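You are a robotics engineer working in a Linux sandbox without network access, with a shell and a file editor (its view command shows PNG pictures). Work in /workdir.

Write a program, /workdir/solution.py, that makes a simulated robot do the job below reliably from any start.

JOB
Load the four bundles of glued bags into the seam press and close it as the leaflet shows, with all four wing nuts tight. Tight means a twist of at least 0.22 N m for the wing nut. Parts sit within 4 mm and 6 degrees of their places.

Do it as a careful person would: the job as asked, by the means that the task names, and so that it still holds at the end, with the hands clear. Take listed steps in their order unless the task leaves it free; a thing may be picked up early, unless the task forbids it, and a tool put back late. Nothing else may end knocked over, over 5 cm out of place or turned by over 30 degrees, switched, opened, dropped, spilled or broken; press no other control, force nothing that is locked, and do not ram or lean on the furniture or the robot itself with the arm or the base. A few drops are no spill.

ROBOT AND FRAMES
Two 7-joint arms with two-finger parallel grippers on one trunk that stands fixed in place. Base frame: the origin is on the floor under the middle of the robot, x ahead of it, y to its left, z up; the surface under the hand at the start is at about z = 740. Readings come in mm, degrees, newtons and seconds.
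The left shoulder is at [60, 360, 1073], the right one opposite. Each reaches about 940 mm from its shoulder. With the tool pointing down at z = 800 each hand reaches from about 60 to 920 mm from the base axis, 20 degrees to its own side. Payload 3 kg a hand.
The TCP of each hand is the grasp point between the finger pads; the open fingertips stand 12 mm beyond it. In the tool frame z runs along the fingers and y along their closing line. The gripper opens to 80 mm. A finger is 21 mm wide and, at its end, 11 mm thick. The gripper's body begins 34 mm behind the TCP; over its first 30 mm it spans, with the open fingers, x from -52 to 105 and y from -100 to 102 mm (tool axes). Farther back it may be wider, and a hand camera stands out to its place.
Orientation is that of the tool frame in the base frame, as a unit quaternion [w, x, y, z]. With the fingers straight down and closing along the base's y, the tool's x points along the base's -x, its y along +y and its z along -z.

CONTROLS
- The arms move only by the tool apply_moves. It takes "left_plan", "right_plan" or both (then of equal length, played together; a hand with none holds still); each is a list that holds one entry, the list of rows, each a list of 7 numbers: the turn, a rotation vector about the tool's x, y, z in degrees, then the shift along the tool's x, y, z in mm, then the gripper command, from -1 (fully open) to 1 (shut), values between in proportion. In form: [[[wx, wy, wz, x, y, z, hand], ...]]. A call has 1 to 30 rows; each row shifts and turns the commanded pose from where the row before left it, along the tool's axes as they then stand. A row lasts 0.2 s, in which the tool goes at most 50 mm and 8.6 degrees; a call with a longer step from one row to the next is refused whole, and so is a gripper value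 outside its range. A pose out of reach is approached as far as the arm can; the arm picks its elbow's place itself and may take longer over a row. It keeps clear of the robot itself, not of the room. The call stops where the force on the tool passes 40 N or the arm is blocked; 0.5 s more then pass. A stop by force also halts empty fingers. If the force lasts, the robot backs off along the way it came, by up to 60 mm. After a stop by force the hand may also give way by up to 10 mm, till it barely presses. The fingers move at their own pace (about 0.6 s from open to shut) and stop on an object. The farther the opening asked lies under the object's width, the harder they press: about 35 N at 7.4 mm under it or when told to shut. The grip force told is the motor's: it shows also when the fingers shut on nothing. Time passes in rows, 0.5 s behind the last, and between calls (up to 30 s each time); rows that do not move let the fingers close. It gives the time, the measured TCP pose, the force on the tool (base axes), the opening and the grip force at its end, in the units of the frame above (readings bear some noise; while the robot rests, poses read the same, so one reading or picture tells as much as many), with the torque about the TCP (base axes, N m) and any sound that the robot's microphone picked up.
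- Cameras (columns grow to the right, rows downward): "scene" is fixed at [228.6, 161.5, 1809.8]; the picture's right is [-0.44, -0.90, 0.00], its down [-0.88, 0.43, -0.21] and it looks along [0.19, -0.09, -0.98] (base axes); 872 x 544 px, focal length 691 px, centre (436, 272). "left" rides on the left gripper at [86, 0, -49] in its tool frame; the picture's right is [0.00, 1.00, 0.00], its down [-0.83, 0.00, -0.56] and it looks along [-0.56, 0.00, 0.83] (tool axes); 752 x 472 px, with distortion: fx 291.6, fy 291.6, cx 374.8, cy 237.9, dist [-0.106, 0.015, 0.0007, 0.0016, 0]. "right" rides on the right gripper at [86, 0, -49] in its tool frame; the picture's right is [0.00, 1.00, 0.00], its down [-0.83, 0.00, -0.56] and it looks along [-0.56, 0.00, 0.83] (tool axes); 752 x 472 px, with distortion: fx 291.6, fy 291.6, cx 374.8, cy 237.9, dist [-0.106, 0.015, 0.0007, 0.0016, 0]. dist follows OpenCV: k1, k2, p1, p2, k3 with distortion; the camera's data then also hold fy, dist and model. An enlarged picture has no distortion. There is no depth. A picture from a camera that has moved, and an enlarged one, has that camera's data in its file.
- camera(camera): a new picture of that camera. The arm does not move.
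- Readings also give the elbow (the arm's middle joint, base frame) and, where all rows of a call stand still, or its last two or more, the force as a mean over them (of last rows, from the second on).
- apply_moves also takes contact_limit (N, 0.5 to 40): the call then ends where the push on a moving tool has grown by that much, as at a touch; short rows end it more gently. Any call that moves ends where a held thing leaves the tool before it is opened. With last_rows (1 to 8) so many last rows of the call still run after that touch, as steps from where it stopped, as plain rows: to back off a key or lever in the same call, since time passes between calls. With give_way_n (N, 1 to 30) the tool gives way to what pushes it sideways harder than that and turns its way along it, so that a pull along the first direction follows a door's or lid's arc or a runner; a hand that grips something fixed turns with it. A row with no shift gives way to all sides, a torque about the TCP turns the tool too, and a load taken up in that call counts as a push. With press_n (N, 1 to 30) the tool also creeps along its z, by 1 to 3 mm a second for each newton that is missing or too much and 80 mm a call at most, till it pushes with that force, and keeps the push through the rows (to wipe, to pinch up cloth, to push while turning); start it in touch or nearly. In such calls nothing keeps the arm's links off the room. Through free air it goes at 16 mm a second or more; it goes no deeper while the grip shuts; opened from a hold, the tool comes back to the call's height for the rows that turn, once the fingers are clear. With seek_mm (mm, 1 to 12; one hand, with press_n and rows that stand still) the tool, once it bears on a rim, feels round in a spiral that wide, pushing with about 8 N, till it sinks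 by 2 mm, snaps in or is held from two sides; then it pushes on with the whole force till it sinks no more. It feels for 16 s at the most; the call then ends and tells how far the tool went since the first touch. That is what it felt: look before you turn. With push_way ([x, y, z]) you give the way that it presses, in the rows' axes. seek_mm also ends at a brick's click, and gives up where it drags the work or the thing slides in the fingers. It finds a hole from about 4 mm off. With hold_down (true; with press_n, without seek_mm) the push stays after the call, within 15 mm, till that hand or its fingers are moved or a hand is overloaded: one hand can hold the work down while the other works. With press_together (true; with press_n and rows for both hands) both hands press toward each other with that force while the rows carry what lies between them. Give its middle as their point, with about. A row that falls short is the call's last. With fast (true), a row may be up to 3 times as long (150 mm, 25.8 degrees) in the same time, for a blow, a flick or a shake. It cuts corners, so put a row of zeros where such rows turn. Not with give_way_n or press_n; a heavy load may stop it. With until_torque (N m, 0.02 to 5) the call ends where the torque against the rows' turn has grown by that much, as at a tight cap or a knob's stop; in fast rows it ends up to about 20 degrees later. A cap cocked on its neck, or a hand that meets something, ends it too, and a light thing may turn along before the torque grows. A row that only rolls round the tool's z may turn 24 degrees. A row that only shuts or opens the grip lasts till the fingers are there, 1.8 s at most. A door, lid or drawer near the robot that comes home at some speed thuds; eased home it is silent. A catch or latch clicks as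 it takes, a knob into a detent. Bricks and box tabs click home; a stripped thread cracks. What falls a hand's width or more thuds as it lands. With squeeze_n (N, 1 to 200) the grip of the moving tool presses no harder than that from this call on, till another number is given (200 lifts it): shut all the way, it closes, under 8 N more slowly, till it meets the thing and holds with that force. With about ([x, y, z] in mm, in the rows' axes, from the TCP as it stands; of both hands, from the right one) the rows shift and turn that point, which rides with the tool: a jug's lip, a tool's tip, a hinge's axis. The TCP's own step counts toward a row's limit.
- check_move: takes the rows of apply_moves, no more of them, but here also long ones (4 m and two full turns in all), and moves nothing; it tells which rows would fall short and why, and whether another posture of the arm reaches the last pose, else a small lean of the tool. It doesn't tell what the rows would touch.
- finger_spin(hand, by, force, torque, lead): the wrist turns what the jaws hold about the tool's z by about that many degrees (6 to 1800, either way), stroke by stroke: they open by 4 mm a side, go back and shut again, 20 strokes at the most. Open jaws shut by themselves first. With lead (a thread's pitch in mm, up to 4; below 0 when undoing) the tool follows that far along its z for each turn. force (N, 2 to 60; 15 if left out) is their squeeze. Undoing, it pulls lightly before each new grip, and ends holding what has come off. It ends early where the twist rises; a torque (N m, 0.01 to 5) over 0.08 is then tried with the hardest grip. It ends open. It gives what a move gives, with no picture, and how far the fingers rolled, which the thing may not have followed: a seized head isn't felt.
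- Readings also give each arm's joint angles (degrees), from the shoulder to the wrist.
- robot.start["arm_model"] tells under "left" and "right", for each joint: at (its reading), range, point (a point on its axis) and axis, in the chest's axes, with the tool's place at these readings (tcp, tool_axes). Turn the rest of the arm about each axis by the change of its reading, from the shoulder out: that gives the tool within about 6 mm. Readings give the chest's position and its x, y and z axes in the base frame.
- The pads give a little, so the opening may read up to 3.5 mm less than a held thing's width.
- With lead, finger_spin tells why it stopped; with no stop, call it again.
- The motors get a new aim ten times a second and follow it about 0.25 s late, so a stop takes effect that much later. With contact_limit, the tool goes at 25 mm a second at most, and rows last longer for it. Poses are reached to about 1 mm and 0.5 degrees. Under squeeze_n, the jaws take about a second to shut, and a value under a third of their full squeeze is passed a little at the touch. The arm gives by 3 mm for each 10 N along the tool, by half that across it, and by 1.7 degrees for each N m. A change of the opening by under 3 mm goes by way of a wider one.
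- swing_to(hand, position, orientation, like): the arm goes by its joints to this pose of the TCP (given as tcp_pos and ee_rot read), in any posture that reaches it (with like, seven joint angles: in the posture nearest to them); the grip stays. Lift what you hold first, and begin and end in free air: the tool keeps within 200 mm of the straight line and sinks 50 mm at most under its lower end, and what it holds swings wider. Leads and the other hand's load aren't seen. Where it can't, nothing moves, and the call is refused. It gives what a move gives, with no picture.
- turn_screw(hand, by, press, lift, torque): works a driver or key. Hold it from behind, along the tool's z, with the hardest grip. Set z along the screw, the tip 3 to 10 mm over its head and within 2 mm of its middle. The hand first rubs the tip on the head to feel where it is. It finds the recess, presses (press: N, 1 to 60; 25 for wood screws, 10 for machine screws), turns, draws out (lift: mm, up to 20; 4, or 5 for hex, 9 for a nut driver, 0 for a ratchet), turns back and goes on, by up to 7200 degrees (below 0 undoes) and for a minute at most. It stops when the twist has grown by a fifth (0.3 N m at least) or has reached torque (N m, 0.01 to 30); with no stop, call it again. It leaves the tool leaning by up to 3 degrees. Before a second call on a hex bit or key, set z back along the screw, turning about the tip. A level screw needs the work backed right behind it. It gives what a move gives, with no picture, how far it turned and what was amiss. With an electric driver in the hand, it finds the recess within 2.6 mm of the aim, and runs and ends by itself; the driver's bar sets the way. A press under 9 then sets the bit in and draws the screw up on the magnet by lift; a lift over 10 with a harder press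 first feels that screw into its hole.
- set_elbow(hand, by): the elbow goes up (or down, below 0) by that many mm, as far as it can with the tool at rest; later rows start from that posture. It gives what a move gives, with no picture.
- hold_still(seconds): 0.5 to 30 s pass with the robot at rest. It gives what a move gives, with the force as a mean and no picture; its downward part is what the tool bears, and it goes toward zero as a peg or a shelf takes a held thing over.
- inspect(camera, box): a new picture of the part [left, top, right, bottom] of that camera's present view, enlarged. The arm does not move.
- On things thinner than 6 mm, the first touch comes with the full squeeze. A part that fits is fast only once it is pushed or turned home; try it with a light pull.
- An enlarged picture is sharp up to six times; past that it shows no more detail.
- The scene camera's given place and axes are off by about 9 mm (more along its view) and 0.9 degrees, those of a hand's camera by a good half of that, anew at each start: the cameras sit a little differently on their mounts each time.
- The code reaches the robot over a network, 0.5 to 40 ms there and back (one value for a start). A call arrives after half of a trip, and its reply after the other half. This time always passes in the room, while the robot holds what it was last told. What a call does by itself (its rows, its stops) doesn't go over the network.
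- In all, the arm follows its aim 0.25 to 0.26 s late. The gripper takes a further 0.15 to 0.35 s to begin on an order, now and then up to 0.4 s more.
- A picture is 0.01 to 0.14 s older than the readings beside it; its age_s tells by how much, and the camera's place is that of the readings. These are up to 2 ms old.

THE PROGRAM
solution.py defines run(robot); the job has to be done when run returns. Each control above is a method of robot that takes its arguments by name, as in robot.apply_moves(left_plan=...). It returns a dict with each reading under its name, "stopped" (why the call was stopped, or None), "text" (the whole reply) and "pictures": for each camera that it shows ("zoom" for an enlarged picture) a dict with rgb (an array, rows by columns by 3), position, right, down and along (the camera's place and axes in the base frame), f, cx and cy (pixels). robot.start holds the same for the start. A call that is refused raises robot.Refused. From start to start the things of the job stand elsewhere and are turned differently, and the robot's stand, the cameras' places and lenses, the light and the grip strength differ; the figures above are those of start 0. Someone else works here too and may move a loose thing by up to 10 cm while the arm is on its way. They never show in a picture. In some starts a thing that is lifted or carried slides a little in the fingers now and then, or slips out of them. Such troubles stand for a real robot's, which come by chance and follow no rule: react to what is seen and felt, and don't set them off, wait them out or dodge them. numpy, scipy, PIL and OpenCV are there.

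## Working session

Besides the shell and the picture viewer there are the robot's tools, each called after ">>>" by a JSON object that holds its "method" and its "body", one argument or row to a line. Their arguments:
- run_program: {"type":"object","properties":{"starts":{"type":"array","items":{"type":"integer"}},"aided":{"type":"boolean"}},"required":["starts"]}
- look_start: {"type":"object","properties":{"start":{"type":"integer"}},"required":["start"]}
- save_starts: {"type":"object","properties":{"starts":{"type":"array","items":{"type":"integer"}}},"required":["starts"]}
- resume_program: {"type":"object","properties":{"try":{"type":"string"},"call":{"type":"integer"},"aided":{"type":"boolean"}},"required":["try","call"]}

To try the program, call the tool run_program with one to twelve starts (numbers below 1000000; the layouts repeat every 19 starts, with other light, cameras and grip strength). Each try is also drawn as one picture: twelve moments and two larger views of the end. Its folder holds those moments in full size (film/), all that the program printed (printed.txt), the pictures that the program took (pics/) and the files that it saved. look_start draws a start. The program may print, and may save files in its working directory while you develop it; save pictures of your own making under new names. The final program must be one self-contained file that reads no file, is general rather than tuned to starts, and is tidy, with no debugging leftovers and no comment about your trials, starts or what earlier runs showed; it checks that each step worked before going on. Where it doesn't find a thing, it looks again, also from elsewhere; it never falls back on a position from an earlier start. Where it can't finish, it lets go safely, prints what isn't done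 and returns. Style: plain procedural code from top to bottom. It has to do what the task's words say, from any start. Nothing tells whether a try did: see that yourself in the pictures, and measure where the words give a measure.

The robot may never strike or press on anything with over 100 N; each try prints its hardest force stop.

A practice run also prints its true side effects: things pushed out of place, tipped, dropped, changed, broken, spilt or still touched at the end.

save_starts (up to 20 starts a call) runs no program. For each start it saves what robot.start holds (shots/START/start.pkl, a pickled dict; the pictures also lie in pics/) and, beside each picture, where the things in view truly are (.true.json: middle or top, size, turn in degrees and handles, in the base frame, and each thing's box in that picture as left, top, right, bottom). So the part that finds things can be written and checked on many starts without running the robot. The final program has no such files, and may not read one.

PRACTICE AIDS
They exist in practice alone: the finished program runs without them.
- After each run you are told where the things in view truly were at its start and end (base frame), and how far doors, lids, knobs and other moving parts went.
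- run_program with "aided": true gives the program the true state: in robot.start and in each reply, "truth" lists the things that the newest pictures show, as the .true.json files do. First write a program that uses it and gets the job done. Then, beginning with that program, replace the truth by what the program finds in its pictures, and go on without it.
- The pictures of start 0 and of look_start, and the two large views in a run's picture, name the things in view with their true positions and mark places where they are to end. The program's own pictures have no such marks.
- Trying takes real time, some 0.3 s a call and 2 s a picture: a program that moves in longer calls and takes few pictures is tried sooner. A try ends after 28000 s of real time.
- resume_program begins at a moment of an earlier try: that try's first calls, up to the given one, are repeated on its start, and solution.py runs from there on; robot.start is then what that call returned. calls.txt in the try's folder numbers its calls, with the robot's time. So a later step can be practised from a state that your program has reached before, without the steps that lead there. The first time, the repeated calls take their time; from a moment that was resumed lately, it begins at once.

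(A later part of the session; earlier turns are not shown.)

```bash
cd /workdir; ls; ls dev; wc -l dev/*.py; cat dev/build.py; cat dev/p1_geom.py
```

```text
dev
pics
runs
shots
solution.py
start0
a.txt
an1.py
an2.py
an3.py
an4.py
an5.py
b.txt
base.py
build.py
candsa.pkl
candsb.pkl
col.py
cst.py
dbg.py
dims.py
e1.py
e2.py
e3.py
e4.py
e5.py
e6.py
e7.py
e8.py
e9.py
fit.py
gaps.py
kin.py
lay.py
layouts.pkl
leaf.py
nutfit.py
p1_geom.py
p2_arm.py
p3_aid.py
p3_find.py
p4_plan.py
p5_job.py
pr.sh
show.py
tf2.py
tfind.py
tplan.py
tsurv.py
x1.py
x2.py
x3.py
    17 dev/an1.py
    30 dev/an2.py
    30 dev/an3.py
    31 dev/an4.py
    31 dev/an5.py
    62 dev/base.py
    14 dev/build.py
    21 dev/col.py
     9 dev/cst.py
    47 dev/dbg.py
    28 dev/dims.py
   108 dev/e1.py
    22 dev/e2.py
   151 dev/e3.py
    47 dev/e4.py
    48 dev/e5.py
    38 dev/e6.py
   209 dev/e7.py
   219 dev/e8.py
    14 dev/e9.py
   141 dev/fit.py
    22 dev/gaps.py
    28 dev/kin.py
    37 dev/lay.py
    24 dev/leaf.py
    31 dev/nutfit.py
   318 dev/p1_geom.py
   143 dev/p2_arm.py
    24 dev/p3_aid.py
   299 dev/p3_find.py
   102 dev/p4_plan.py
   359 dev/p5_job.py
    30 dev/show.py
    15 dev/tf2.py
    15 dev/tfind.py
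    34 dev/tplan.py
     9 dev/tsurv.py
    13 dev/x1.py
    17 dev/x2.py
     4 dev/x3.py
  2841 total
import sys,pickle,base64,zlib,os
from show import folder
# build.py [aid] [RUN:STEP] [extra.py]
a=sys.argv[1:]
parts=['p1_geom.py','dbg.py','p2_arm.py','p3_aid.py' if 'aid' in a else 'p3_find.py','p4_plan.py','p5_job.py']+[x for x in a if x.endswith('.py')]
s=''.join(open(p).read() for p in parts)
for x in a:
    if ':' in x:
        run,k=x.split(':')
        b=pickle.load(open(folder(run)+'/points.pkl','rb'))[int(k)]
        s=s.replace('SAVED = None','SAVED = %r'%base64.b64encode(zlib.compress(b)))
        print('resume',os.path.basename(folder(run)),'call',pickle.loads(b)['calls'])
open('../solution.py','w').write(s)
compile(s,'s','exec')
"""Load the seam press: bundles, boards, clamp bars, washers and wing nuts, in the leaflet's order.

Lengths are in mm. A pose is a 4 x 4 matrix. A part's frame has its origin in the middle of its
underside, x along its length and z up.
"""
from functools import cache
from itertools import product

import cv2
import numpy as np
from scipy.optimize import least_squares
from scipy.spatial import ConvexHull, cKDTree
from scipy.spatial.transform import Rotation

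# ---------------------------------------------------------------- poses


def frame(p=(0, 0, 0), R=np.eye(3)):
    T = np.eye(4)
    T[:3, :3], T[:3, 3] = R, p
    return T


def turn(axis, degrees):
    return Rotation.from_euler(axis, degrees, degrees=True).as_matrix()


def flat(p, yaw):
    return frame(p, turn('z', yaw))


def inv(T):
    return frame(-T[:3, :3].T @ T[:3, 3], T[:3, :3].T)


def put(T, points):
    return np.asarray(points, float) @ T[:3, :3].T + T[:3, 3]


def twist(d):
    """Pose from a shift and a rotation vector in degrees."""
    return frame(d[:3], Rotation.from_rotvec(d[3:], degrees=True).as_matrix())


def untwist(T):
    return np.r_[T[:3, 3], Rotation.from_matrix(T[:3, :3]).as_rotvec(degrees=True)]


def shifted(T, d):
    return frame(T[:3, 3] + d, T[:3, :3])


def up(T, dz):
    return shifted(T, [0, 0, dz])


def level(T):
    return flat(T[:3, 3], yaw_of(T))


def yaw_of(T):
    return np.degrees(np.arctan2(T[1, 0] - T[0, 1], T[0, 0] + T[1, 1]))


def lean_of(T):
    return np.degrees(np.arccos(min(1., abs(T[2, 2]))))


def nearest(angle, to, period=360):
    return to + (angle - to + period / 2) % period - period / 2


def apart(A, B):
    return np.linalg.norm(A[:2, 3] - B[:2, 3])


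# ---------------------------------------------------------------- shapes


def box(x, y, z, lx, ly, h):
    return 'box', np.array([x - lx / 2, y - ly / 2, z]), np.array([x + lx / 2, y + ly / 2, z + h])


def rod(x, y, z, r, h):
    return 'rod', np.array([x, y, z], float), r, h


def ring(x, y, z, r):
    return 'ring', np.array([x, y, z], float), r


def plate(corners, thickness):
    """A convex outline in the x-z plane, that thick along y."""
    faces = [np.array([(x, y, z) for x, z in corners], float) for y in (-thickness / 2, thickness / 2)]
    return 'plate', faces, np.unique(ConvexHull(np.vstack(faces)).equations.round(6), axis=0)


def stud(x, y, z):
    return [rod(x, y, z, 3.92, STUD_TOP - 1.7 - z), rod(x, y, STUD_TOP - 1.7, 3, 1.7)]


CORNERS = [(-1, -1), (1, 1), (-1, 1), (1, -1)]
STUD_X, STUD_Y, STUD_TOP = 100, 56, 109
POCKET_Y = 37.5
TABLE = 740
WING = [(8, 2.5), (13.9, 4.2), (20.9, 12), (20.5, 19.3), (18.2, 22.3), (12.2, 22.4), (7.1, 12.1)]
SHAPE = {
    'bed': [box(0, 0, 0, 247.2, 163.2, 22.5), box(0, 0, 22.5, 139.2, 15.2, 10)]
    + [box(85 * a, 30 * b, 22.5, 5.4, 27.4, 6) for a, b in CORNERS]
    + [piece for a, b in CORNERS for piece in stud(STUD_X * a, STUD_Y * b, 22.5)],
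    'middle board': [box(0, 0, 0, 236, 152, 6), box(0, 0, 6, 139.5, 15.8, 10.7)]
    + [box(85 * a, 30 * b, 6, 5.6, 28, 5.8) for a, b in CORNERS]
    + [ring(STUD_X * a, STUD_Y * b, 6, 5.3) for a, b in CORNERS],
    'top board': [box(0, 0, 0, 235.6, 151.6, 11.5), box(0, 0, 11.5, 139.3, 15.3, 20.5)]
    + [ring(STUD_X * a, STUD_Y * b, 11.5, 5.3) for a, b in CORNERS],
    'leaflet': [box(155, 0, -2, 300, 420, 2), box(50.5, -101.5, 0, 69, 102, 0)],
    'bundle': [box(0, 0, 0, 160, 55, 18)],
    'clamp bar': [box(0, 0, 0, 151.5, 24, 12), ring(-STUD_Y, 0, 12, 5.2), ring(STUD_Y, 0, 12, 5.2)],
    'washer': [rod(0, 0, 0, 11, 9), ring(0, 0, 9, 4.6), ring(0, 0, .3, 11)],
    'wing nut': [rod(0, 0, 0, 8.4, 11.1), ring(0, 0, 11.1, 4.4), ring(0, 0, .3, 8.4)]
    + [plate([(a * x, z) for x, z in WING], 3.8) for a in (-1, 1)],
}
# The gripper's body, the block behind it, the camera, its stalk and the wrist, in the tool's frame.
HAND = [box(0, 0, -104, 80, 208, 70), box(-38, 0, -80, 36, 34, 40), box(88, 0, -81, 38, 24, 36),
        box(55, 0, -95, 50, 10, 27), box(0, 0, -260, 170, 170, 156)]


def line_points(a, b, step):
    a, b = np.array(a, float), np.array(b, float)
    length = np.linalg.norm(b - a)
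    n = max(1, int(length / step + .137))
    return a + ((np.arange(n) + .5) / n)[:, None] * (b - a), np.tile((b - a) / length, (n, 1))


def ring_points(centre, r, step):
    a = np.linspace(0, 2 * np.pi, max(12, int(2 * np.pi * r / step)), endpoint=False)
    return centre + r * np.c_[np.cos(a), np.sin(a), 0 * a], np.c_[-np.sin(a), np.cos(a), 0 * a]


def outline(shape, eye, step):
    """Points on the edges of a shape as seen from eye, and the edges' directions there."""
    edges = []
    for kind, *s in shape:
        if kind == 'box':
            lo, hi = s
            c = [(lo[0], lo[1]), (hi[0], lo[1]), (hi[0], hi[1]), (lo[0], hi[1])]
            edges += [line_points((*c[i - 1], hi[2]), (*c[i], hi[2]), 2 * step) for i in range(4)]
        elif kind == 'rod':
            c, r, h = s
            edges.append(ring_points(c + [0, 0, h], r, step / 2))
            d = eye[:2] - c[:2]
            if np.linalg.norm(d) > 3 * r and h > 2:
                for a in np.arctan2(d[1], d[0]) + np.array([-1, 1]) * np.arccos(r / np.linalg.norm(d)):
                    foot = c + [r * np.cos(a), r * np.sin(a), 0]
                    edges.append(line_points(foot, foot + [0, 0, h], step))
        elif kind == 'ring':
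            edges.append(ring_points(s[0], s[1], step / 2))
        elif kind == 'plate':
            edges += [line_points(a, b, step) for face in s[0] for a, b in zip(face, face[1:])]
    return np.vstack([e[0] for e in edges]), np.vstack([e[1] for e in edges])


def hidden(points, eye, shape, grow):
    """Which points the solids of a shape, grown by that much, hide from eye."""
    d = eye - points
    d[np.abs(d) < 1e-9] = 1e-9
    hit = np.zeros(len(points), bool)
    for kind, *s in shape:
        if kind == 'box':
            a, b = (s[0] - grow - points) / d, (s[1] + grow - points) / d
            t0, t1 = np.minimum(a, b).max(1), np.maximum(a, b).min(1)
        elif kind == 'rod':
            c, r, h = s
            q = points[:, :2] - c[:2]
            A, B = (d[:, :2] ** 2).sum(1), (q * d[:, :2]).sum(1)
            root = np.sqrt(np.maximum(B * B - A * ((q * q).sum(1) - (r + grow) ** 2), 0))
            a, b = (c[2] - grow - points[:, 2]) / d[:, 2], (c[2] + h + grow - points[:, 2]) / d[:, 2]
            t0, t1 = np.maximum((-B - root) / A, np.minimum(a, b)), np.minimum((root - B) / A, np.maximum(a, b))
        elif kind == 'plate':
            slope = d @ s[1][:, :3].T + 1e-12
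            t = (grow - s[1][:, 3] - points @ s[1][:, :3].T) / slope
            t0, t1 = np.where(slope < 0, t, -np.inf).max(1), np.where(slope > 0, t, np.inf).min(1)
        else:
            continue
        hit |= (t0 < t1) & (t1 > 0) & (t0 < 1)
    return hit


@cache
def surface(name):
    """Points that cover a shape's upper side and mark the rim of its underside."""
    points = []
    for kind, *s in SHAPE[name]:
        if kind == 'box':
            x, y = np.meshgrid(*[np.linspace(s[0][i], s[1][i], int((s[1][i] - s[0][i]) / 5) + 2) for i in (0, 1)])
            points += [np.c_[x.ravel(), y.ravel(), np.full(x.size, s[1][2])], list(product(*zip(s[0], s[1])))]
        elif kind == 'rod':
            points += [ring_points(s[0] + [0, 0, z], s[1], 3)[0] for z in (0, s[2])]
        elif kind == 'plate':
            points += s[0]
    return np.vstack(points)


def obstacles(things, near, but=None, within=230):
    points = np.vstack([np.empty((0, 3))] + [put(thing['pose'], surface(thing['name'])) for thing in things if thing is not but])
    return points[np.linalg.norm(points[:, :2] - near[:2, 3], axis=1) < within]


def finger_shape(opening):
    return [box(0, s * (opening / 2 + (inner + outer) / 2), z, 21, outer - inner, h) for s in (-1, 1)
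            for inner, outer, z, h in ((0, 14, 0, 12), (0, 20, -10, 10), (6, 27, -34, 24))]


# ---------------------------------------------------------------- fitting shapes to pictures


def pixels(pic, points):
    """Where points, given in the camera's frame, show in its picture."""
    xy = points[:, :2] / np.maximum(points[:, 2:], 1.)
    if 'dist' in pic:
        k1, k2, p1, p2, k3 = pic['dist']
        x, y = xy.T
        r2 = np.minimum(x * x + y * y, 4.)
        k = 1 + r2 * (k1 + r2 * (k2 + r2 * k3))
        xy = np.c_[x * k + 2 * p1 * x * y + p2 * (r2 + 2 * x * x), y * k + p1 * (r2 + 2 * y * y) + 2 * p2 * x * y]
    return xy * [pic['f'], pic.get('fy', pic['f'])] + [pic['cx'], pic['cy']]


def sample(image, uv):
    uv = uv.astype(np.float32)
    return cv2.remap(image, uv[..., 0], uv[..., 1], cv2.INTER_CUBIC, borderMode=cv2.BORDER_REPLICATE)


def in_view(pic, points, margin=4):
    """Which points of the base frame lie inside the picture and are not behind a finger."""
    uv = pixels(pic, put(inv(pic['camera']), points))
    inside = (uv > margin).all(1) & (uv < np.array(pic['rgb'].shape[1::-1]) - 1 - margin).all(1)
    T = inv(pic['tool'])
    return inside & ~hidden(put(T, points), put(T, pic['camera'][:3, 3]), finger_shape(pic['opening']), .6)


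def soft(pic):
    if 'soft' not in pic:
        pic['soft'] = cv2.GaussianBlur(np.log(pic['rgb'].astype(np.float32) + 40), (0, 0), .8)
    return pic['soft']


def edge_peaks(pic, uv, normal, reach):
    """Offsets and strengths of the colour edges along each normal, in half-pixel steps."""
    s = np.arange(-np.ceil(reach) - 1.5, np.ceil(reach) + 1.6, .5)
    across = uv[:, None] + s[None, :, None] * normal[:, None]
    along = (normal[:, ::-1] * [1, -1])[:, None]
    profile = sum(sample(soft(pic), across + k * along) for k in (-1.5, 0, 1.5)) / 3
    slope = np.linalg.norm(profile[:, 2:] - profile[:, :-2], axis=2)
    a, b, c = slope[:, :-2], slope[:, 1:-1], slope[:, 2:]
    peak = (b > a) & (b >= c) & (b > .015)
    offset = s[2:-2] + .25 * (a - c) / np.minimum(a - 2 * b + c, -1e-6)
    return np.where(peak, offset, 0), np.where(peak, b, 0)


def best_shift(strength, J, sigma):
    """Random search for the change of pose that lays most outline points on edges."""
    rng = np.random.default_rng(0)
    some = slice(None, None, 1 + len(J) // 300)
    strength, J = np.minimum(strength[some], .3).astype(np.float32) ** .5, J[some]
    n = strength.shape[1]
    tries = rng.normal(size=(3000, 6)) * sigma * .7
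    for blur, spread in ((6, .25), (4, .12), (3, .06), (2, .03), (2, 0)):
        field = cv2.GaussianBlur(cv2.dilate(strength, np.ones((1, 3))), (4 * blur + 1, 1), blur / 1.5)
        field = np.pad(field, ((0, 0), (1, 1)))
        k = np.clip(np.rint(2 * tries @ J.T + (n + 1) / 2), 0, n + 1).astype(int)
        score = field[np.arange(len(J)), k].mean(1) * (1 - .005 * ((tries / sigma) ** 2).sum(1))
        best = tries[np.argsort(-score)[:30]]
        tries = np.vstack([best, np.repeat(best, 50, 0) + rng.normal(size=(1500, 6)) * sigma * spread])
    return best[0]


def fit(pic, shape, guess, sigma, covers=()):
    """Refine a pose on the picture's edges; sigma tells how unsure the guess is (shift, turn).

    Gives the pose and the share of the visible outline that lies on an edge.
    """
    sigma = np.array(sigma, float)
    prior = np.diag(sigma ** -2)
    to_camera, eye = inv(pic['camera']), pic['camera'][:3, 3]
    step = np.clip(4 * np.linalg.norm(eye - guess[:3, 3]) / pic['f'], .3, 2.5)
    d = np.zeros(6)
    for tolerance in (None, 4, 2.5, 1.5):
        T = guess @ twist(d)
        points, along = outline(shape, put(inv(T), eye), step)
        seen = ~hidden(points, put(inv(T), eye), shape, -.2) & in_view(pic, put(T, points))
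        for other, pose in covers:
            seen &= ~hidden(put(inv(pose) @ T, points), put(inv(pose), eye), other, .6)
        if seen.sum() < 12:
            return guess, 0.
        points, along = points[seen], along[seen]
        uv = pixels(pic, put(to_camera @ T, points))
        tangent = pixels(pic, put(to_camera @ T, points + .1 * along)) - uv
        normal = tangent[:, ::-1] * [1, -1] / np.maximum(np.linalg.norm(tangent, axis=1), 1e-9)[:, None]
        J = np.stack([((pixels(pic, put(to_camera @ guess @ twist(d + e), points)) - uv) * normal).sum(1) / .02
                      for e in .02 * np.eye(6)], 1)
        if tolerance is None:
            reach = np.clip(2 * np.percentile(np.linalg.norm(J * sigma, axis=1), 80), 5, 120)
            d = best_shift(edge_peaks(pic, uv, normal, reach)[1], J, sigma)
            continue
        offset, strength = edge_peaks(pic, uv, normal, tolerance)
        x, rows = np.zeros(6), np.arange(len(points))
        for tol in tolerance * np.array([1, .7, .5, .4]):
            miss = offset - (J @ x)[:, None]
            k = (np.sqrt(strength) * np.exp(-.5 * (miss / tol) ** 2)).argmax(1)
            weight = np.minimum(strength[rows, k] / .1, 1) / (1 + (2 * miss[rows, k] / tol) ** 2) ** 2 / (tol / 2 + 1) ** 2
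            x = np.linalg.solve((J.T * weight) @ J + prior, (J.T * weight) @ offset[rows, k] - prior @ d)
        d = d + x
    good = (np.abs(offset[rows, k] - J @ x) < 1.2) & (strength[rows, k] > .025)
    pic.setdefault('marks', []).append((uv + normal * (J @ x)[:, None], good))  # DEV
    return guess @ twist(d), good.mean()
```

```bash
cd /workdir; cat dev/dbg.py dev/p2_arm.py
```

```text
import pickle, time
PICS = []
T_START = time.time()
def log(*a):
    with np.printoptions(precision=2, suppress=True, linewidth=200):
        print(f"[{state.get('calls', 0)} {state['readings']['time']:.0f}s]", *[round(float(v), 2) if isinstance(v, (float, np.floating)) else v for v in a], flush=True)
def extra(reply):
    return [l for l in reply['text'].split('\n') if not l.startswith(('time', 'left_', 'right_', 'chest')) and 'joints allow' not in l]
def note_call(control, reply):
    e = [l.replace("; the commanded pose now lies on the row's line, as far along as the tool got", '').replace('the force on the tool changed by as much as was asked', 'touch') for l in extra(reply) if not l.startswith(('stops so far', 'hardest press', 'taken')) and 'times; it has' not in l]
    if e: log('    *', control, e)
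    if 'left_elbow' in reply:
        y = reply['left_elbow'][1]
        if y > max(410, state.get('elbow_y', 0)) + 3:
            state['elbow_y'] = y; log('    ! left elbow', reading('left', 'elbow'), reading('left', 'joint angles'))
def keep(pic):
    pic['call'] = state['calls']
    pic['truth'] = state['readings'].get('truth')
    PICS.append(pic)
def dump():
    out = []
    for p in PICS:
        q = {k: v for k, v in p.items() if k not in ('soft', 'rgb', 'maps')}
        q['png'] = cv2.imencode('.jpg', p['rgb'], [cv2.IMWRITE_JPEG_QUALITY, 97, cv2.IMWRITE_JPEG_SAMPLING_FACTOR, cv2.IMWRITE_JPEG_SAMPLING_FACTOR_444])[1]
        out.append(q)
    pickle.dump(out, open('pics.pkl', 'wb'))
    pickle.dump({k: v for k, v in state.items() if k not in ('robot', 'readings')}, open('state.pkl', 'wb'))
    print('real', time.time() - T_START)
def truth(name):
    return [flat([*t['centre'][:2], t['foot_top_z'][0]], t['yaw']) for t in state['robot'].start['truth'] if name in t['name']]
def ft(hand):
    return np.r_[reading(hand, 'force'), reading(hand, 'torque')]

POINTS = {}
SAVED = None
def checkpoint(k):
    state['step'] = k
    POINTS[k] = pickle.dumps({n: ({h: {a: (b[:, :, :0] if a == 'rgb' else b) for a, b in l.items()} for h, l in v.items()} if n == 'lens' else v) for n, v in state.items() if n not in ('robot', 'readings')})
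    pickle.dump(POINTS, open('points.pkl', 'wb'))
    log('STEP', k)
def restore():
    if SAVED:
        import base64, zlib
        state.update(pickle.loads(zlib.decompress(base64.b64decode(SAVED))))
        order('hold_still', seconds=.5)

NAMES={'press bed':'bed','glued sleeve bundle':'bundle','thin middle board':'middle board','green top board':'top board','clamp bar':'clamp bar','thick washer':'washer','wing nut':'wing nut'}
# ---------------------------------------------------------------- arms and hand cameras

DOWN = np.diag([-1., 1, -1])
SIDE = {'left': 1, 'right': -1}
OTHER = {'left': 'right', 'right': 'left'}
MOUNT = frame((86, 0, -49), np.array([[0, -.8269, -.5624], [1, 0, 0], [0, -.5624, .8269]]))
TIP = 12
state = {}


def order(control, **arguments):
    """Call one of the robot's controls and keep its readings."""
    reply = getattr(state['robot'], control)(**arguments)
    state['readings'].update(reply)
    state['calls'] = state.get('calls', 0) + 1  # DEV
    note_call(control, reply)  # DEV
    return reply


def reading(hand, name):
    return np.array(state['readings'][hand + '_' + name], float)


def tool(hand):
    return frame(reading(hand, 'tcp_pos'), Rotation.from_quat(np.roll(reading(hand, 'ee_rot'), -1)).as_matrix())


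def tool_at(p, yaw, tilt=0.):
    return frame(p, turn('z', yaw) @ turn('y', tilt) @ DOWN)


def bearing(hand, p):
    return np.degrees(np.arctan2(p[1] - 360 * SIDE[hand], p[0] - 60))


def radius(hand, p):
    return np.hypot(p[1] - 360 * SIDE[hand], p[0] - 60)


def easy_yaw(hand, p):
    """The tool's yaw at which the wrist is in the middle of its range."""
    return bearing(hand, p) - 45 * SIDE[hand]


def tool_yaw(hand, T):
    return nearest(np.degrees(np.arctan2(-T[0, 1], T[1, 1])), easy_yaw(hand, T[:3, 3]))


def play(hand, rows, **options):
    """Run rows of (turn, shift) with the hand's present grip, till they end or the call is stopped."""
    rows = [[float(v) for v in row] + [state['grip'][hand]] for row in rows]
    for first in range(0, len(rows), 30):
        reply = order('apply_moves', **{hand + '_plan': [rows[first:first + 30]]}, **options)
        if reply['stopped']:
            break
    return reply


def rows_to(hand, start, goal, pace):
    """Rows along a straight line, eased in and out, that turn the wrist the way that it can go."""
    yaws = [tool_yaw(hand, T) for T in (start, goal)]
    leans = [turn('z', -yaw) @ T[:3, :3] for yaw, T in zip(yaws, (start, goal))]
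    lean = Rotation.from_matrix(leans[0].T @ leans[1]).as_rotvec(degrees=True)
    shift = goal[:3, 3] - start[:3, 3]
    size = max(np.linalg.norm(shift) / 45, (abs(yaws[1] - yaws[0]) + np.linalg.norm(lean)) / 8) / pace
    n = int(np.ceil(size)) + (2 if size > 1 else 0)
    weights = np.ones(max(n, 1))
    if n > 2:
        weights[[0, -1]] = .4
    rows, last = [], start
    for t in np.cumsum(weights) / weights.sum():
        here = frame(start[:3, 3] + t * shift,
                     turn('z', yaws[0] + t * (yaws[1] - yaws[0])) @ leans[0] @ twist(np.r_[0, 0, 0, t * lean])[:3, :3])
        rows.append(np.roll(untwist(inv(last) @ here), 3))
        last = here
    return rows


def go(hand, *goals, pace=1., **options):
    """Move the tool through these poses and let it settle."""
    rows, start = [], tool(hand)
    for goal in goals:
        rows += rows_to(hand, start, goal, pace)
        start = goal
    return play(hand, rows + [np.zeros(6)] * 2, **options)


def glide(hand, *goals, pace=.3, limit=None, give_way=30):
    """A short move in the yielding mode, which is the exact one; tells whether the tool touched something."""
    options = {'contact_limit': limit} if limit else {}
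    return bool(go(hand, *goals, pace=pace, give_way_n=give_way, **options)['stopped'])


def swing(hand, goal):
    """Move by the joints to a pose in free air, ending with the elbow straight up."""
    p = goal[:3, 3] - 207 * goal[:3, 2]
    out, up = radius(hand, p) - 88, p[2] - 1073
    d = np.clip(np.hypot(out, up), 210, 715)
    shoulder = 75.4 - np.degrees(np.arctan2(up, out) + np.arccos((327 ** 2 + d * d - 393 ** 2) / (654 * d)))
    elbow = 206.7 - np.degrees(np.arccos((327 ** 2 + 393 ** 2 - d * d) / (654 * 393)))
    like = [-SIDE[hand] * bearing(hand, p), shoulder, 0, elbow, 0, 180 - shoulder - elbow,
            SIDE[hand] * (tool_yaw(hand, goal) - bearing(hand, p))]
    order('swing_to', hand=hand, position=goal[:3, 3].tolist(), like=[float(q) for q in like],
          orientation=np.roll(Rotation.from_matrix(goal[:3, :3]).as_quat(), 1).tolist())
    order('hold_still', seconds=.5)


def open_to(hand, opening, **options):
    state['grip'][hand] = float(np.clip(1 - opening / 40, -1, 1))
    play(hand, [np.zeros(6)] * 2, **options)
    return float(reading(hand, 'opening'))


def look(hand, at=None, width=None):
    """A picture of the hand's camera, enlarged to about that width round a point if one is given."""
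    T = tool(hand)
    if at is None:
        pic = order('camera', camera=hand)['pictures'][hand]
    else:
        lens = state['lens'][hand]
        point = put(inv(T @ state['mount'][hand]), [at])
        size = np.array(lens['rgb'].shape[1::-1])
        half = np.minimum(max(lens['f'] * width / max(point[0, 2], 1) / 2, size[0] / 12) * size / size[0], size / 2)
        middle = np.clip(pixels(lens, point)[0], half, size - half)
        pic = order('inspect', camera=hand, box=[int(v) for v in np.r_[middle - half, middle + half]])['pictures']['zoom']
    pic = dict(pic, hand=hand, tool=T, camera=T @ state['mount'][hand], opening=float(reading(hand, 'opening')))
    keep(pic)  # DEV
    return pic


def aimed_at(point, distance, yaw, tilt=0., below=0.):
    """The tool's pose from which its camera sees a point, that many degrees under the picture's middle."""
    R = tool_at((0, 0, 0), yaw, tilt)[:3, :3]
    ray = R @ MOUNT[:3, :3] @ turn('x', -below)[:, 2]
    return frame(np.asarray(point) - distance * ray - R @ MOUNT[:3, 3], R)


def begin(robot):
    state.update(robot=robot, readings=dict(robot.start), mount={hand: MOUNT for hand in SIDE},
                 lens={hand: robot.start['pictures'].get(hand) for hand in SIDE},
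                 grip={hand: -1. for hand in SIDE}, blocked=[])
```

```bash
cd /workdir; cat dev/p3_find.py
```

```text
# ---------------------------------------------------------------- finding things

COUNT = {'bed': 1, 'leaflet': 1, 'top board': 1, 'middle board': 1, 'clamp bar': 2, 'bundle': 4, 'wing nut': 4, 'washer': 4}
SMALL = ('washer', 'wing nut')
# Colour beside the table's, in logarithms: (0 brightness, 1 red over green or 2 green over blue), least, most.
TINT = {'bed': (1, .02, 1), 'leaflet': (2, -1, .1), 'top board': (1, -1, -.17), 'middle board': (1, -.05, .2),
        'bundle': (0, 0, 2), 'clamp bar': (2, -1, -.02), 'wing nut': (2, .06, 2), 'washer': (0, -4, -.3)}
WORKTOP = np.array([[160., -520], [880, 640]])
VIEWS = [('left', 560, 260, 1230), ('right', 560, -220, 1230), ('left', 470, 90, 1180), ('right', 440, -90, 1180),
         ('left', 660, 150, 1200), ('right', 660, -110, 1200)]


def bed():
    return state['things'][0]


def covers(but=None):
    return [(SHAPE[thing['name']], thing['pose']) for thing in state['things'] if thing is not but]


def missing(name):
    return COUNT[name] - sum(thing['name'] == name for thing in state['things'])


def grid(area, z, cell):
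    x, y = np.meshgrid(*[np.arange(lo, hi, cell) for lo, hi in area.T], indexing='ij')
    return np.stack([x, y, np.full(x.shape, float(z))], 2)


def from_above(pic, image, points):
    """An image of the camera, laid out on a grid of points; and where the camera sees that grid."""
    uv = pixels(pic, put(inv(pic['camera']), points.reshape(-1, 3))).reshape(*points.shape[:2], 2)
    few = points[::3, ::3]
    seen = in_view(pic, few.reshape(-1, 3)).reshape(few.shape[:2]).astype(np.uint8)
    return sample(image, uv), cv2.resize(seen, points.shape[1::-1], interpolation=cv2.INTER_NEAREST) > 0


def tints(rgb):
    return np.log(rgb + 10.) @ np.array([[0, 1, 0], [1, -1, 1], [0, 0, -1]])


def colour(pic, points):
    points = points[in_view(pic, points)]
    if not len(points):
        return np.full(3, np.nan)
    return tints(np.median(sample(pic['rgb'], pixels(pic, put(inv(pic['camera']), points))[None])[0], 0))


def table_colour(pic):
    return colour(pic, grid(np.array([[260, -400], [760, 500]]), TABLE, 10).reshape(-1, 3))


def has_colour(pic, name, pose):
    channel, least, most = TINT[name]
    return least < (colour(pic, put(pose, surface(name) * [.85, .85, 1])) - table_colour(pic))[channel] < most


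def peaks(score, apart_by, count):
    found = np.argwhere(score == cv2.dilate(score, np.ones((apart_by, apart_by))))
    return found[np.argsort(-score[tuple(found.T)].astype(float))[:count]]


def edge_maps(pic, points):
    """How clearly an edge runs in each of eight directions, if what the picture shows lies on that grid."""
    image, seen = from_above(pic, soft(pic), points)
    gx, gy = cv2.Sobel(image, -1, 0, 1) / 8, cv2.Sobel(image, -1, 1, 0) / 8
    xx, xy, yy = [np.einsum('ijk,ijk->ij', a, b) for a, b in ((gx, gx), (gx, gy), (gy, gy))]
    across = [np.sqrt(np.abs(xx * np.sin(a) ** 2 - xy * np.sin(2 * a) + yy * np.cos(a) ** 2)) for a in np.arange(8) * np.pi / 8]
    maps = [np.where(seen, np.maximum(across[k] - across[k - 4], 0) / (across[k] + .04), .2) for k in range(8)]
    return [(255 * cv2.GaussianBlur(m, (0, 0), .7)).astype(np.uint8) for m in maps]


def guesses(pic, area, cell, name, rests, count):
    """The likeliest poses of a thing in an area, by sliding and turning its outline over the picture's edges."""
    found, maps = [], {}
    margin = int(np.linalg.norm(surface(name), axis=1).max() / cell) + 2
    nx, ny = grid(area, 0, cell).shape[:2]
    for rest in rests:
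        eye = put(inv(rest), [0, 0, 1e4])
        points, along = outline(SHAPE[name], eye, 1.5 * cell)
        seen = ~hidden(points, eye, SHAPE[name], -.2) & (np.abs(along @ rest[2, :3]) < .9) & (put(rest, points)[:, 2] < rest[2, 3] + 112)
        some = slice(None, None, 1 + seen.sum() // 130)
        points, along = put(rest, points[seen][some]), along[seen][some] @ rest[:3, :3].T
        heights = 2.5 * cell * np.rint(points[:, 2] / cell / 2.5)
        for z in set(heights) - set(maps):
            maps[z] = edge_maps(pic, grid(area + cell * margin * np.array([[-1], [1]]), z, cell))
        step = np.degrees(2 * cell / np.linalg.norm(points[:, :2], axis=1).max())
        best, best_yaw = np.zeros((nx, ny), np.uint16), np.zeros((nx, ny))
        for yaw in np.arange(-20, 20, step) if name == 'leaflet' else np.arange(0, 360 if lean_of(rest) > 1 else 180, step):
            cells = np.rint(points @ turn('z', yaw).T / cell).astype(int) + margin
            ways = np.rint((np.degrees(np.arctan2(along[:, 1], along[:, 0])) + yaw) / 22.5).astype(int) % 8
            score = np.zeros((nx, ny), np.uint16)
            for (i, j, _), z, way in zip(cells, heights, ways):
                score += maps[z][way][i:i + nx, j:j + ny]
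            best_yaw[score > best] = yaw
            best = np.maximum(best, score)
        found += [(best[i, j] / len(points), flat((*(area[0] + cell * np.array([i, j])), 0), best_yaw[i, j]) @ rest)
                  for i, j in peaks(best, 15, count)]
    return [pose for _, pose in sorted(found, key=lambda pair: -pair[0])[:count]]


def resting(name, z, about_x=0., about_y=0.):
    """The pose of a thing, leaning so, that has its middle over the origin and its lowest point at that height."""
    R = turn('y', about_y) @ turn('x', about_x)
    points = surface(name) @ R.T
    return frame(np.r_[-(points.max(0) + points.min(0))[:2] / 2, z - points[:, 2].min()], R)


def middle(name, pose):
    return put(pose, (surface(name).min(0) + surface(name).max(0)) / 2)


def blobs(pic, area, name, count):
    """Where a picture shows spots of a small part's size and colour: their places on the table or on other things."""
    points = grid(area, TABLE + 10, 1.5)
    image, seen = from_above(pic, pic['rgb'], points)
    light, red, yellow = np.moveaxis(tints(image) - table_colour(pic), 2, 0).astype(np.float32)
    like = np.clip(yellow - 2 * np.abs(red - .08), 0, .6) if name == 'wing nut' else np.clip(-light - 2 * np.maximum(yellow, 0), 0, 1.2) / 2
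    score = np.where(seen, cv2.GaussianBlur(like, (0, 0), 3) - cv2.GaussianBlur(like, (0, 0), 10), 0)
    tops, eye, found = obstacles(state['things'], pic['camera'], None, np.inf), pic['camera'][:3, 3], []
    for i, j in peaks(score, 15, count):
        ray = points[i, j] + np.arange(120, -1, -2)[:, None] * (eye - points[i, j]) / (eye[2] - TABLE - 10)
        floor = np.array([tops[near, 2].max(initial=TABLE) for near in cKDTree(tops[:, :2]).query_ball_point(ray[:, :2], 4)])
        k = np.argmax(ray[:, 2] <= floor + 10.01)
        if score[i, j] > .05:
            found.append(np.r_[ray[k, :2], floor[k]])
    return found


def taken(name, pose):
    """Whether a thing in that pose would lie where a known thing is."""
    for thing in state['things']:
        solid = surface(thing['name'])
        inside = put(inv(thing['pose']) @ pose, surface(name) * .8 + [0, 0, 1])
        top = SHAPE[thing['name']][0][2][2] if thing['name'] not in SMALL else solid[:, 2].max()
        if ((inside > np.r_[solid.min(0)[:2], -300]) & (inside < np.r_[solid.max(0)[:2], top + 2])).all(1).mean() > .2:
            return True
    return False


def best_fit(pic, name, poses, sigma):
    fits = [fit(pic, SHAPE[name], pose, sigma, covers()) for pose in poses]
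    log('    spot', name, [round(float(q), 2) for _, q in fits], max(fits, key=lambda pair: pair[1])[0][:3, 3], lean_of(max(fits, key=lambda pair: pair[1])[0]))  # DEV
    return max(fits, key=lambda pair: pair[1])


def around(point, reach):
    return point[:2] + reach * np.array([[-1.], [1]])


def confirm(pic, name, pose, quality):
    if quality > (.7 if name in SMALL else .78) and in_view(pic, put(pose, surface(name))).mean() > .6 and has_colour(pic, name, pose) and not taken(name, pose):
        state['things'].append(dict(name=name, pose=pose if name == 'leaflet' else lying(pose), loaded=name == 'bed'))


def spot(pic, name, fallen):
    """Add the things of a kind that a picture shows, each confirmed in an enlarged picture."""
    points = grid(WORKTOP, TABLE, 10).reshape(-1, 3)
    points = points[in_view(pic, points), :2]
    area, tries = np.array([points.min(0), points.max(0)]), missing(name) + 3
    if name in SMALL:
        for point in blobs(pic, area, name, 12):
            upright = shifted(resting(name, 0), point)
            if missing(name) and tries and not taken(name, upright):
                tries -= 1
                zoom = look(pic['hand'], point + [0, 0, 10], 130)
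                poses = guesses(zoom, around(point, 14), .6, name, [resting(name, point[2])], 2)
                if fallen:
                    poses += guesses(zoom, around(point, 14), .6, name, [resting(name, point[2], *lean) for lean in TOPPLED[name]], 3)
                confirm(pic, name, *best_fit(zoom, name, poses, [1, 1, 1.5] + 3 * [6 if fallen else 1.5]))
        return
    rests = [flat((0, 0, z), 0) @ frame(R=turn('y', -60 * (name == 'leaflet'))) for z in TABLE + np.arange(0, 115 if fallen else 1, 14)]
    for pose in guesses(pic, area, 2.5, name, rests, 12 * len(rests)):
        if missing(name) and tries and not taken(name, pose) and has_colour(pic, name, pose):
            tries -= 1
            zoom = look(pic['hand'], middle(name, pose), 3 * np.ptp(surface(name)[:, :2]))
            pose, quality = best_fit(zoom, name, [pose], [3, 3, 4, 1, 1, 2])
            if fallen and quality < .85:
                rests = [resting(name, z, *lean) for z in TABLE + np.arange(0, 100, 14) for lean in TILTED]
                pose, quality = best_fit(zoom, name, [pose] + guesses(zoom, around(pose[:3, 3], 30), 2, name, rests, 6), [3, 3, 6, 5, 4, 2])
            confirm(pic, name, pose, quality)


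TOPPLED = {'washer': [(90, 0), (25, 0)], 'wing nut': [(90, 18), (90, -18), (115, 0), (180, 0), (30, 0), (0, 30)]}
TILTED = list(product((-30, -15, 0, 15, 30), (-24, -12, 0, 12, 24)))


def lying(pose):
    return level(pose) if lean_of(pose) < 2.5 and pose[2, 2] > 0 else pose


def move_press(pose):
    change = level(pose) @ inv(bed()['pose'])
    for thing in state['things']:
        if thing['loaded']:
            thing['pose'] = change @ thing['pose']


def rise(hand, z=TABLE + 210):
    if tool(hand)[2, 3] < z - 10:
        go(hand, up(tool(hand), z - tool(hand)[2, 3]))


def park(hand):
    """Take a hand aside, to where its camera watches the press."""
    p = np.array([560, 340 * SIDE[hand], 1230])
    x, y, _ = (bed()['pose'][:3, 3] if state['things'] else [0, 0, 0]) - p
    if np.linalg.norm(tool(hand)[:3, 3] - p) > 20:
        rise(hand)
        swing(hand, tool_at(p, np.degrees(np.arctan2(y, x))))


def overview(hand, *point):
    if apart(tool(OTHER[hand]), frame(point)) < 420 or tool(OTHER[hand])[2, 3] < 1150:
        park(OTHER[hand])
    rise(hand)
    swing(hand, tool_at(point, 0, 20))
    return look(hand)


def top_board():
    """The uppermost board that is in the press so far."""
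    boards = [thing for thing in state['things'] if thing['loaded'] and thing['name'] in ('bed', 'middle board', 'top board')]
    return max(boards, key=lambda thing: thing['pose'][2, 3])


def find_press(pic):
    """Find the press anew by its uppermost board; tells whether the picture shows it."""
    board = top_board()
    old, name = board['pose'], board['name']
    for again in (False, True):
        for pose in guesses(pic, around(old[:3, 3], 130), 2.5, name, [flat((0, 0, old[2, 3]), 0)], 3) if again else [old]:
            pose = flat(pose[:3, 3], nearest(yaw_of(pose), yaw_of(old), 180))
            move_press(pose @ inv(board['pose']) @ bed()['pose'])
            pose, quality = fit(look(pic['hand'], middle(name, pose), 420), SHAPE[name], pose, [3, 3, 1.5, .3, .3, 1.5], covers(board))
            log('    press', name, untwist(inv(old) @ pose), quality)  # DEV
            moved = quality > .7 and np.abs(put(pose, surface(name)) - put(old, surface(name))).max() > 6
            move_press(level(pose if moved else old) @ inv(board['pose']) @ bed()['pose'])
            if quality > .7:
                return True
    return False


def survey():
    """Find the press and all loose things, from one place after the other till none is missing."""
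    last_seen = [thing for thing in state['things'] if not thing['loaded']]
    state['things'] = [thing for thing in state['things'] if thing['loaded']]
    press_found = False
    for hand, x, y, z in VIEWS:
        wide = overview(hand, x, y, z)
        press_found = press_found or find_press(wide)
        tiles = [look(hand, [near, y + 25 * SIDE[hand], TABLE], 760) for near in (x - 180, x + 100)]
        for pic, thing in product(tiles + [wide], last_seen):
            if missing(thing['name']) and not taken(thing['name'], thing['pose']) and (pic is wide) == (thing['name'] == 'leaflet'):
                pose, quality = fit(pic, SHAPE[thing['name']], thing['pose'], [1.5, 1.5, 1, .3, .3, 1], covers())
                confirm(pic, thing['name'], pose, quality - .05)
        for name, pic in product(COUNT, tiles + [wide]):
            if missing(name) and (pic is wide) == (name in ('leaflet', 'top board', 'middle board')):
                spot(pic, name, bool(last_seen) and name != 'leaflet')
        log('  survey', hand, {name: missing(name) for name in COUNT if missing(name)})  # DEV
        if press_found and not any(map(missing, COUNT)):
            break


def calibrate(hand):
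    """Find how a hand's camera sits on its mount, from five views of the bed."""
    park(OTHER[hand])
    centre, views = put(bed()['pose'], [0, 0, 45]), []
    for yaw, tilt in ((0, 30), (-20, 0), (-85, 0), (-150, 0), (-75, 25)):
        swing(hand, aimed_at(centre, 330, yaw * SIDE[hand], tilt, -6))
        pic = look(hand, centre, 400)
        pose, quality = fit(pic, SHAPE['bed'], bed()['pose'], [8, 8, 6, .7, .7, 1.5])
        told = frame(pic['position'], np.array([pic['right'], pic['down'], pic['along']]).T)
        log('    cal', untwist(inv(bed()['pose']) @ pose), quality)  # DEV
        if quality > .7:
            views.append((pic['tool'] @ twist(untwist(inv(pic['tool']) @ told @ inv(MOUNT)) / 2), inv(pic['camera']) @ pose))

    def miss(x):
        errors = [untwist(inv(G) @ flat(x[6:9], x[9]) @ inv(C) @ inv(MOUNT @ twist(x[:6]))) for G, C in views]
        return np.r_[np.ravel(errors / np.array([.5, .5, .5, .1, .1, .1])), x[:3] / 4, x[3:6] / .5, x[8] - TABLE]
    x = least_squares(miss, np.r_[np.zeros(6), bed()['pose'][:3, 3], yaw_of(bed()['pose'])], loss='soft_l1', f_scale=2).x
    log('mount', hand, x)  # DEV
    state['mount'][hand] = MOUNT @ twist(x[:6])
    move_press(flat(x[6:9], x[9]))


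def get_ready():
    state['things'] = []
    for hand in SIDE:
        rise(hand, TABLE + 330)
    for view in VIEWS:
        if missing('bed'):
            spot(overview(*view), 'bed', False)
    for hand in SIDE:
        calibrate(hand)
    survey()
    state['table'] = cv2.convexHull(obstacles(state['things'], np.eye(4), None, np.inf)[:, :2].astype(np.float32))
```

```bash
cd /workdir; cat dev/p4_plan.py
```

```text
# ---------------------------------------------------------------- choosing grips

# For each part: (width between the fingers, heights of the fingertips, shifts along the part, turns of the hand).
GRIPS = {
    'bundle': [(55, (12,), (8, 0, 20, 32, 50), (0, 180))],
    'middle board': [(16, (7.5,), (0, -15, 15, -30, 30, -45, 45), (0, 180))],
    'top board': [(16, (14.5,), (0, -15, 15, -30, 30, -45, 45), (0, 180))],
    'clamp bar': [(24, (2.5, 5, 7.5), (-24, 24, -33, 33, -12, 12, 0, -45, 45, -60, 60), (0, 180))],
    'washer': [(22, (2, 4.5), (0,), range(0, 360, 15))],
    'wing nut': [(42, (9,), (0,), (90, 270)), (16.6, (2, 5), (0,), (0, 180, 20, 200, -20, 160))],
}
ROOM = 3


def grips(name, tilts=(0,)):
    """All ways to hold a part: the tool's pose in the part's frame, the width, and how awkward it is."""
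    for kind, (width, tips, shifts, turns) in enumerate(GRIPS[name]):
        for tip, shift, spin, tilt in product(tips, shifts, turns, tilts):
            height = tip + 10.5 * np.sin(np.radians(abs(tilt))) + TIP * np.cos(np.radians(tilt))
            yield (flat((0, 0, 0), spin) @ tool_at((-shift, 0, height), 0, tilt), width,
                   1.5 * kind + .7 * (tip - tips[0]) + .3 * shifts.index(shift) + .12 * abs(tilt))


def room(G, width, points):
    """The least gap between the hand, on its way down to the pose G, and the table or these points."""
    x, y, z = put(inv(G), points).T
    fingers = width / 2 + 11.5 + .75 * np.clip(1 - z, 0, 19)
    gaps = [np.maximum.reduce([np.abs(x) - 10.5, np.abs(y) - fingers, width / 2 - np.abs(y), z - TIP + 8 * (z > TIP)])]
    for _, lo, hi in HAND:
        gaps.append(np.maximum.reduce([lo[0] - x, x - hi[0], np.abs(y) - hi[1], z - hi[2]]) + 1)
        gaps.append(put(G, list(product((lo[0], hi[0]), (lo[1], hi[1]), (hi[2],))))[:, 2] - TABLE)
    return np.concatenate(gaps).min()


def strain(hand, G):
    """How near the arm comes to its limits on the way down to G; infinite where it can't go."""
    r = radius(hand, G[:3, 3] - 207 * G[:3, 2])
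    wrist = abs(tool_yaw(hand, G) - easy_yaw(hand, G[:3, 3]))
    if not 308 < r < 778 or wrist > 150 or lean_of(G) > 55 or G[2, 2] > 0:
        return np.inf
    return (max(0, 350 - r) + max(0, r - 720)) / 25 + (wrist / 110) ** 4


def ways_to_pick(part, things, tilts=(0,)):
    """The grips with which a hand can get at a part, the best first."""
    points, ways = obstacles(things, part['pose'], part), []
    for rel, width, awkward in grips(part['name'], tilts):
        G = part['pose'] @ rel
        hands = [hand for hand in SIDE if strain(hand, G) < np.inf]
        gap = room(G, width, points) if hands else 0
        if gap >= ROOM:
            awkward += 8 * sum(np.abs(untwist(inv(G) @ old) / [1, 1, 1, 2, 2, 3]).max() < 6 for old in state['blocked'])
            ways += [dict(part=part, hand=hand, rel=rel, width=width, opening=width + min(gap, 10),
                          cost=awkward + strain(hand, G) + .15 * max(0, 10 - gap) ** 2) for hand in hands]
    return sorted(ways, key=lambda way: way['cost'])


def way_to_put(way, place, points, least):
    """The way of picking, completed by the best turn of the part at a place; None if there is none."""
    spins = range(0, 360, 15) if way['part']['name'] in ('washer', 'wing nut') else (0, 180)
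    start, options = way['part']['pose'] @ way['rel'], []
    for spin in spins:
        G = place @ flat((0, 0, 0), spin) @ way['rel']
        swivel = abs(tool_yaw(way['hand'], G) - tool_yaw(way['hand'], start))
        options.append((strain(way['hand'], G) + swivel / 120, spin, G))
    for cost, spin, G in sorted(options, key=lambda option: option[0]):
        if cost < np.inf and room(G, way['width'] + 4, points) >= least:
            return dict(way, spin=flat((0, 0, 0), spin), cost=way['cost'] + cost)


def way_to_load(part, place, things):
    """The best way to take a part straight to its place in the press; None if there is none."""
    points = obstacles([thing for thing in things if thing['loaded']], place, within=170)
    best = None
    for way in ways_to_pick(part, things):
        if best and way['cost'] >= best['cost']:
            break
        way = way_to_put(way, place, points, .5)
        if way and (not best or way['cost'] < best['cost']):
            best = way
    return best


def way_to_shift(part, things, works):
    """A way to set a part down on a free spot of the table where works(part) holds, and that spot."""
    ways = ways_to_pick(part, things, (0, -12, 12, -24, 24, 36))[:40]
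    others = cKDTree(obstacles(things, part['pose'], part, np.inf)[:, :2])
    body = surface(part['name'])[::3]
    spots = [flat((x, y, TABLE), yaw) for x in range(240, 800, 20) for y in range(-500, 500, 20)
             for yaw in yaw_of(part['pose']) + np.array([0, -45, 45, 90])
             if cv2.pointPolygonTest(state['table'], (x, y), True) > 45]
    for spot in sorted(spots, key=lambda spot: apart(spot, part['pose']) + .4 * abs(nearest(yaw_of(spot) - yaw_of(part['pose']), 0))):
        if ways and others.query(put(spot, body)[:, :2], distance_upper_bound=28)[0].min() == np.inf:
            points = obstacles(things, spot, part)
            if works(dict(part, pose=spot)):
                for way in ways:
                    G = spot @ way['rel']
                    if strain(way['hand'], G) < 3 and room(G, way['width'] + 6, points) >= 6:
                        return way, spot
    return None, None
```

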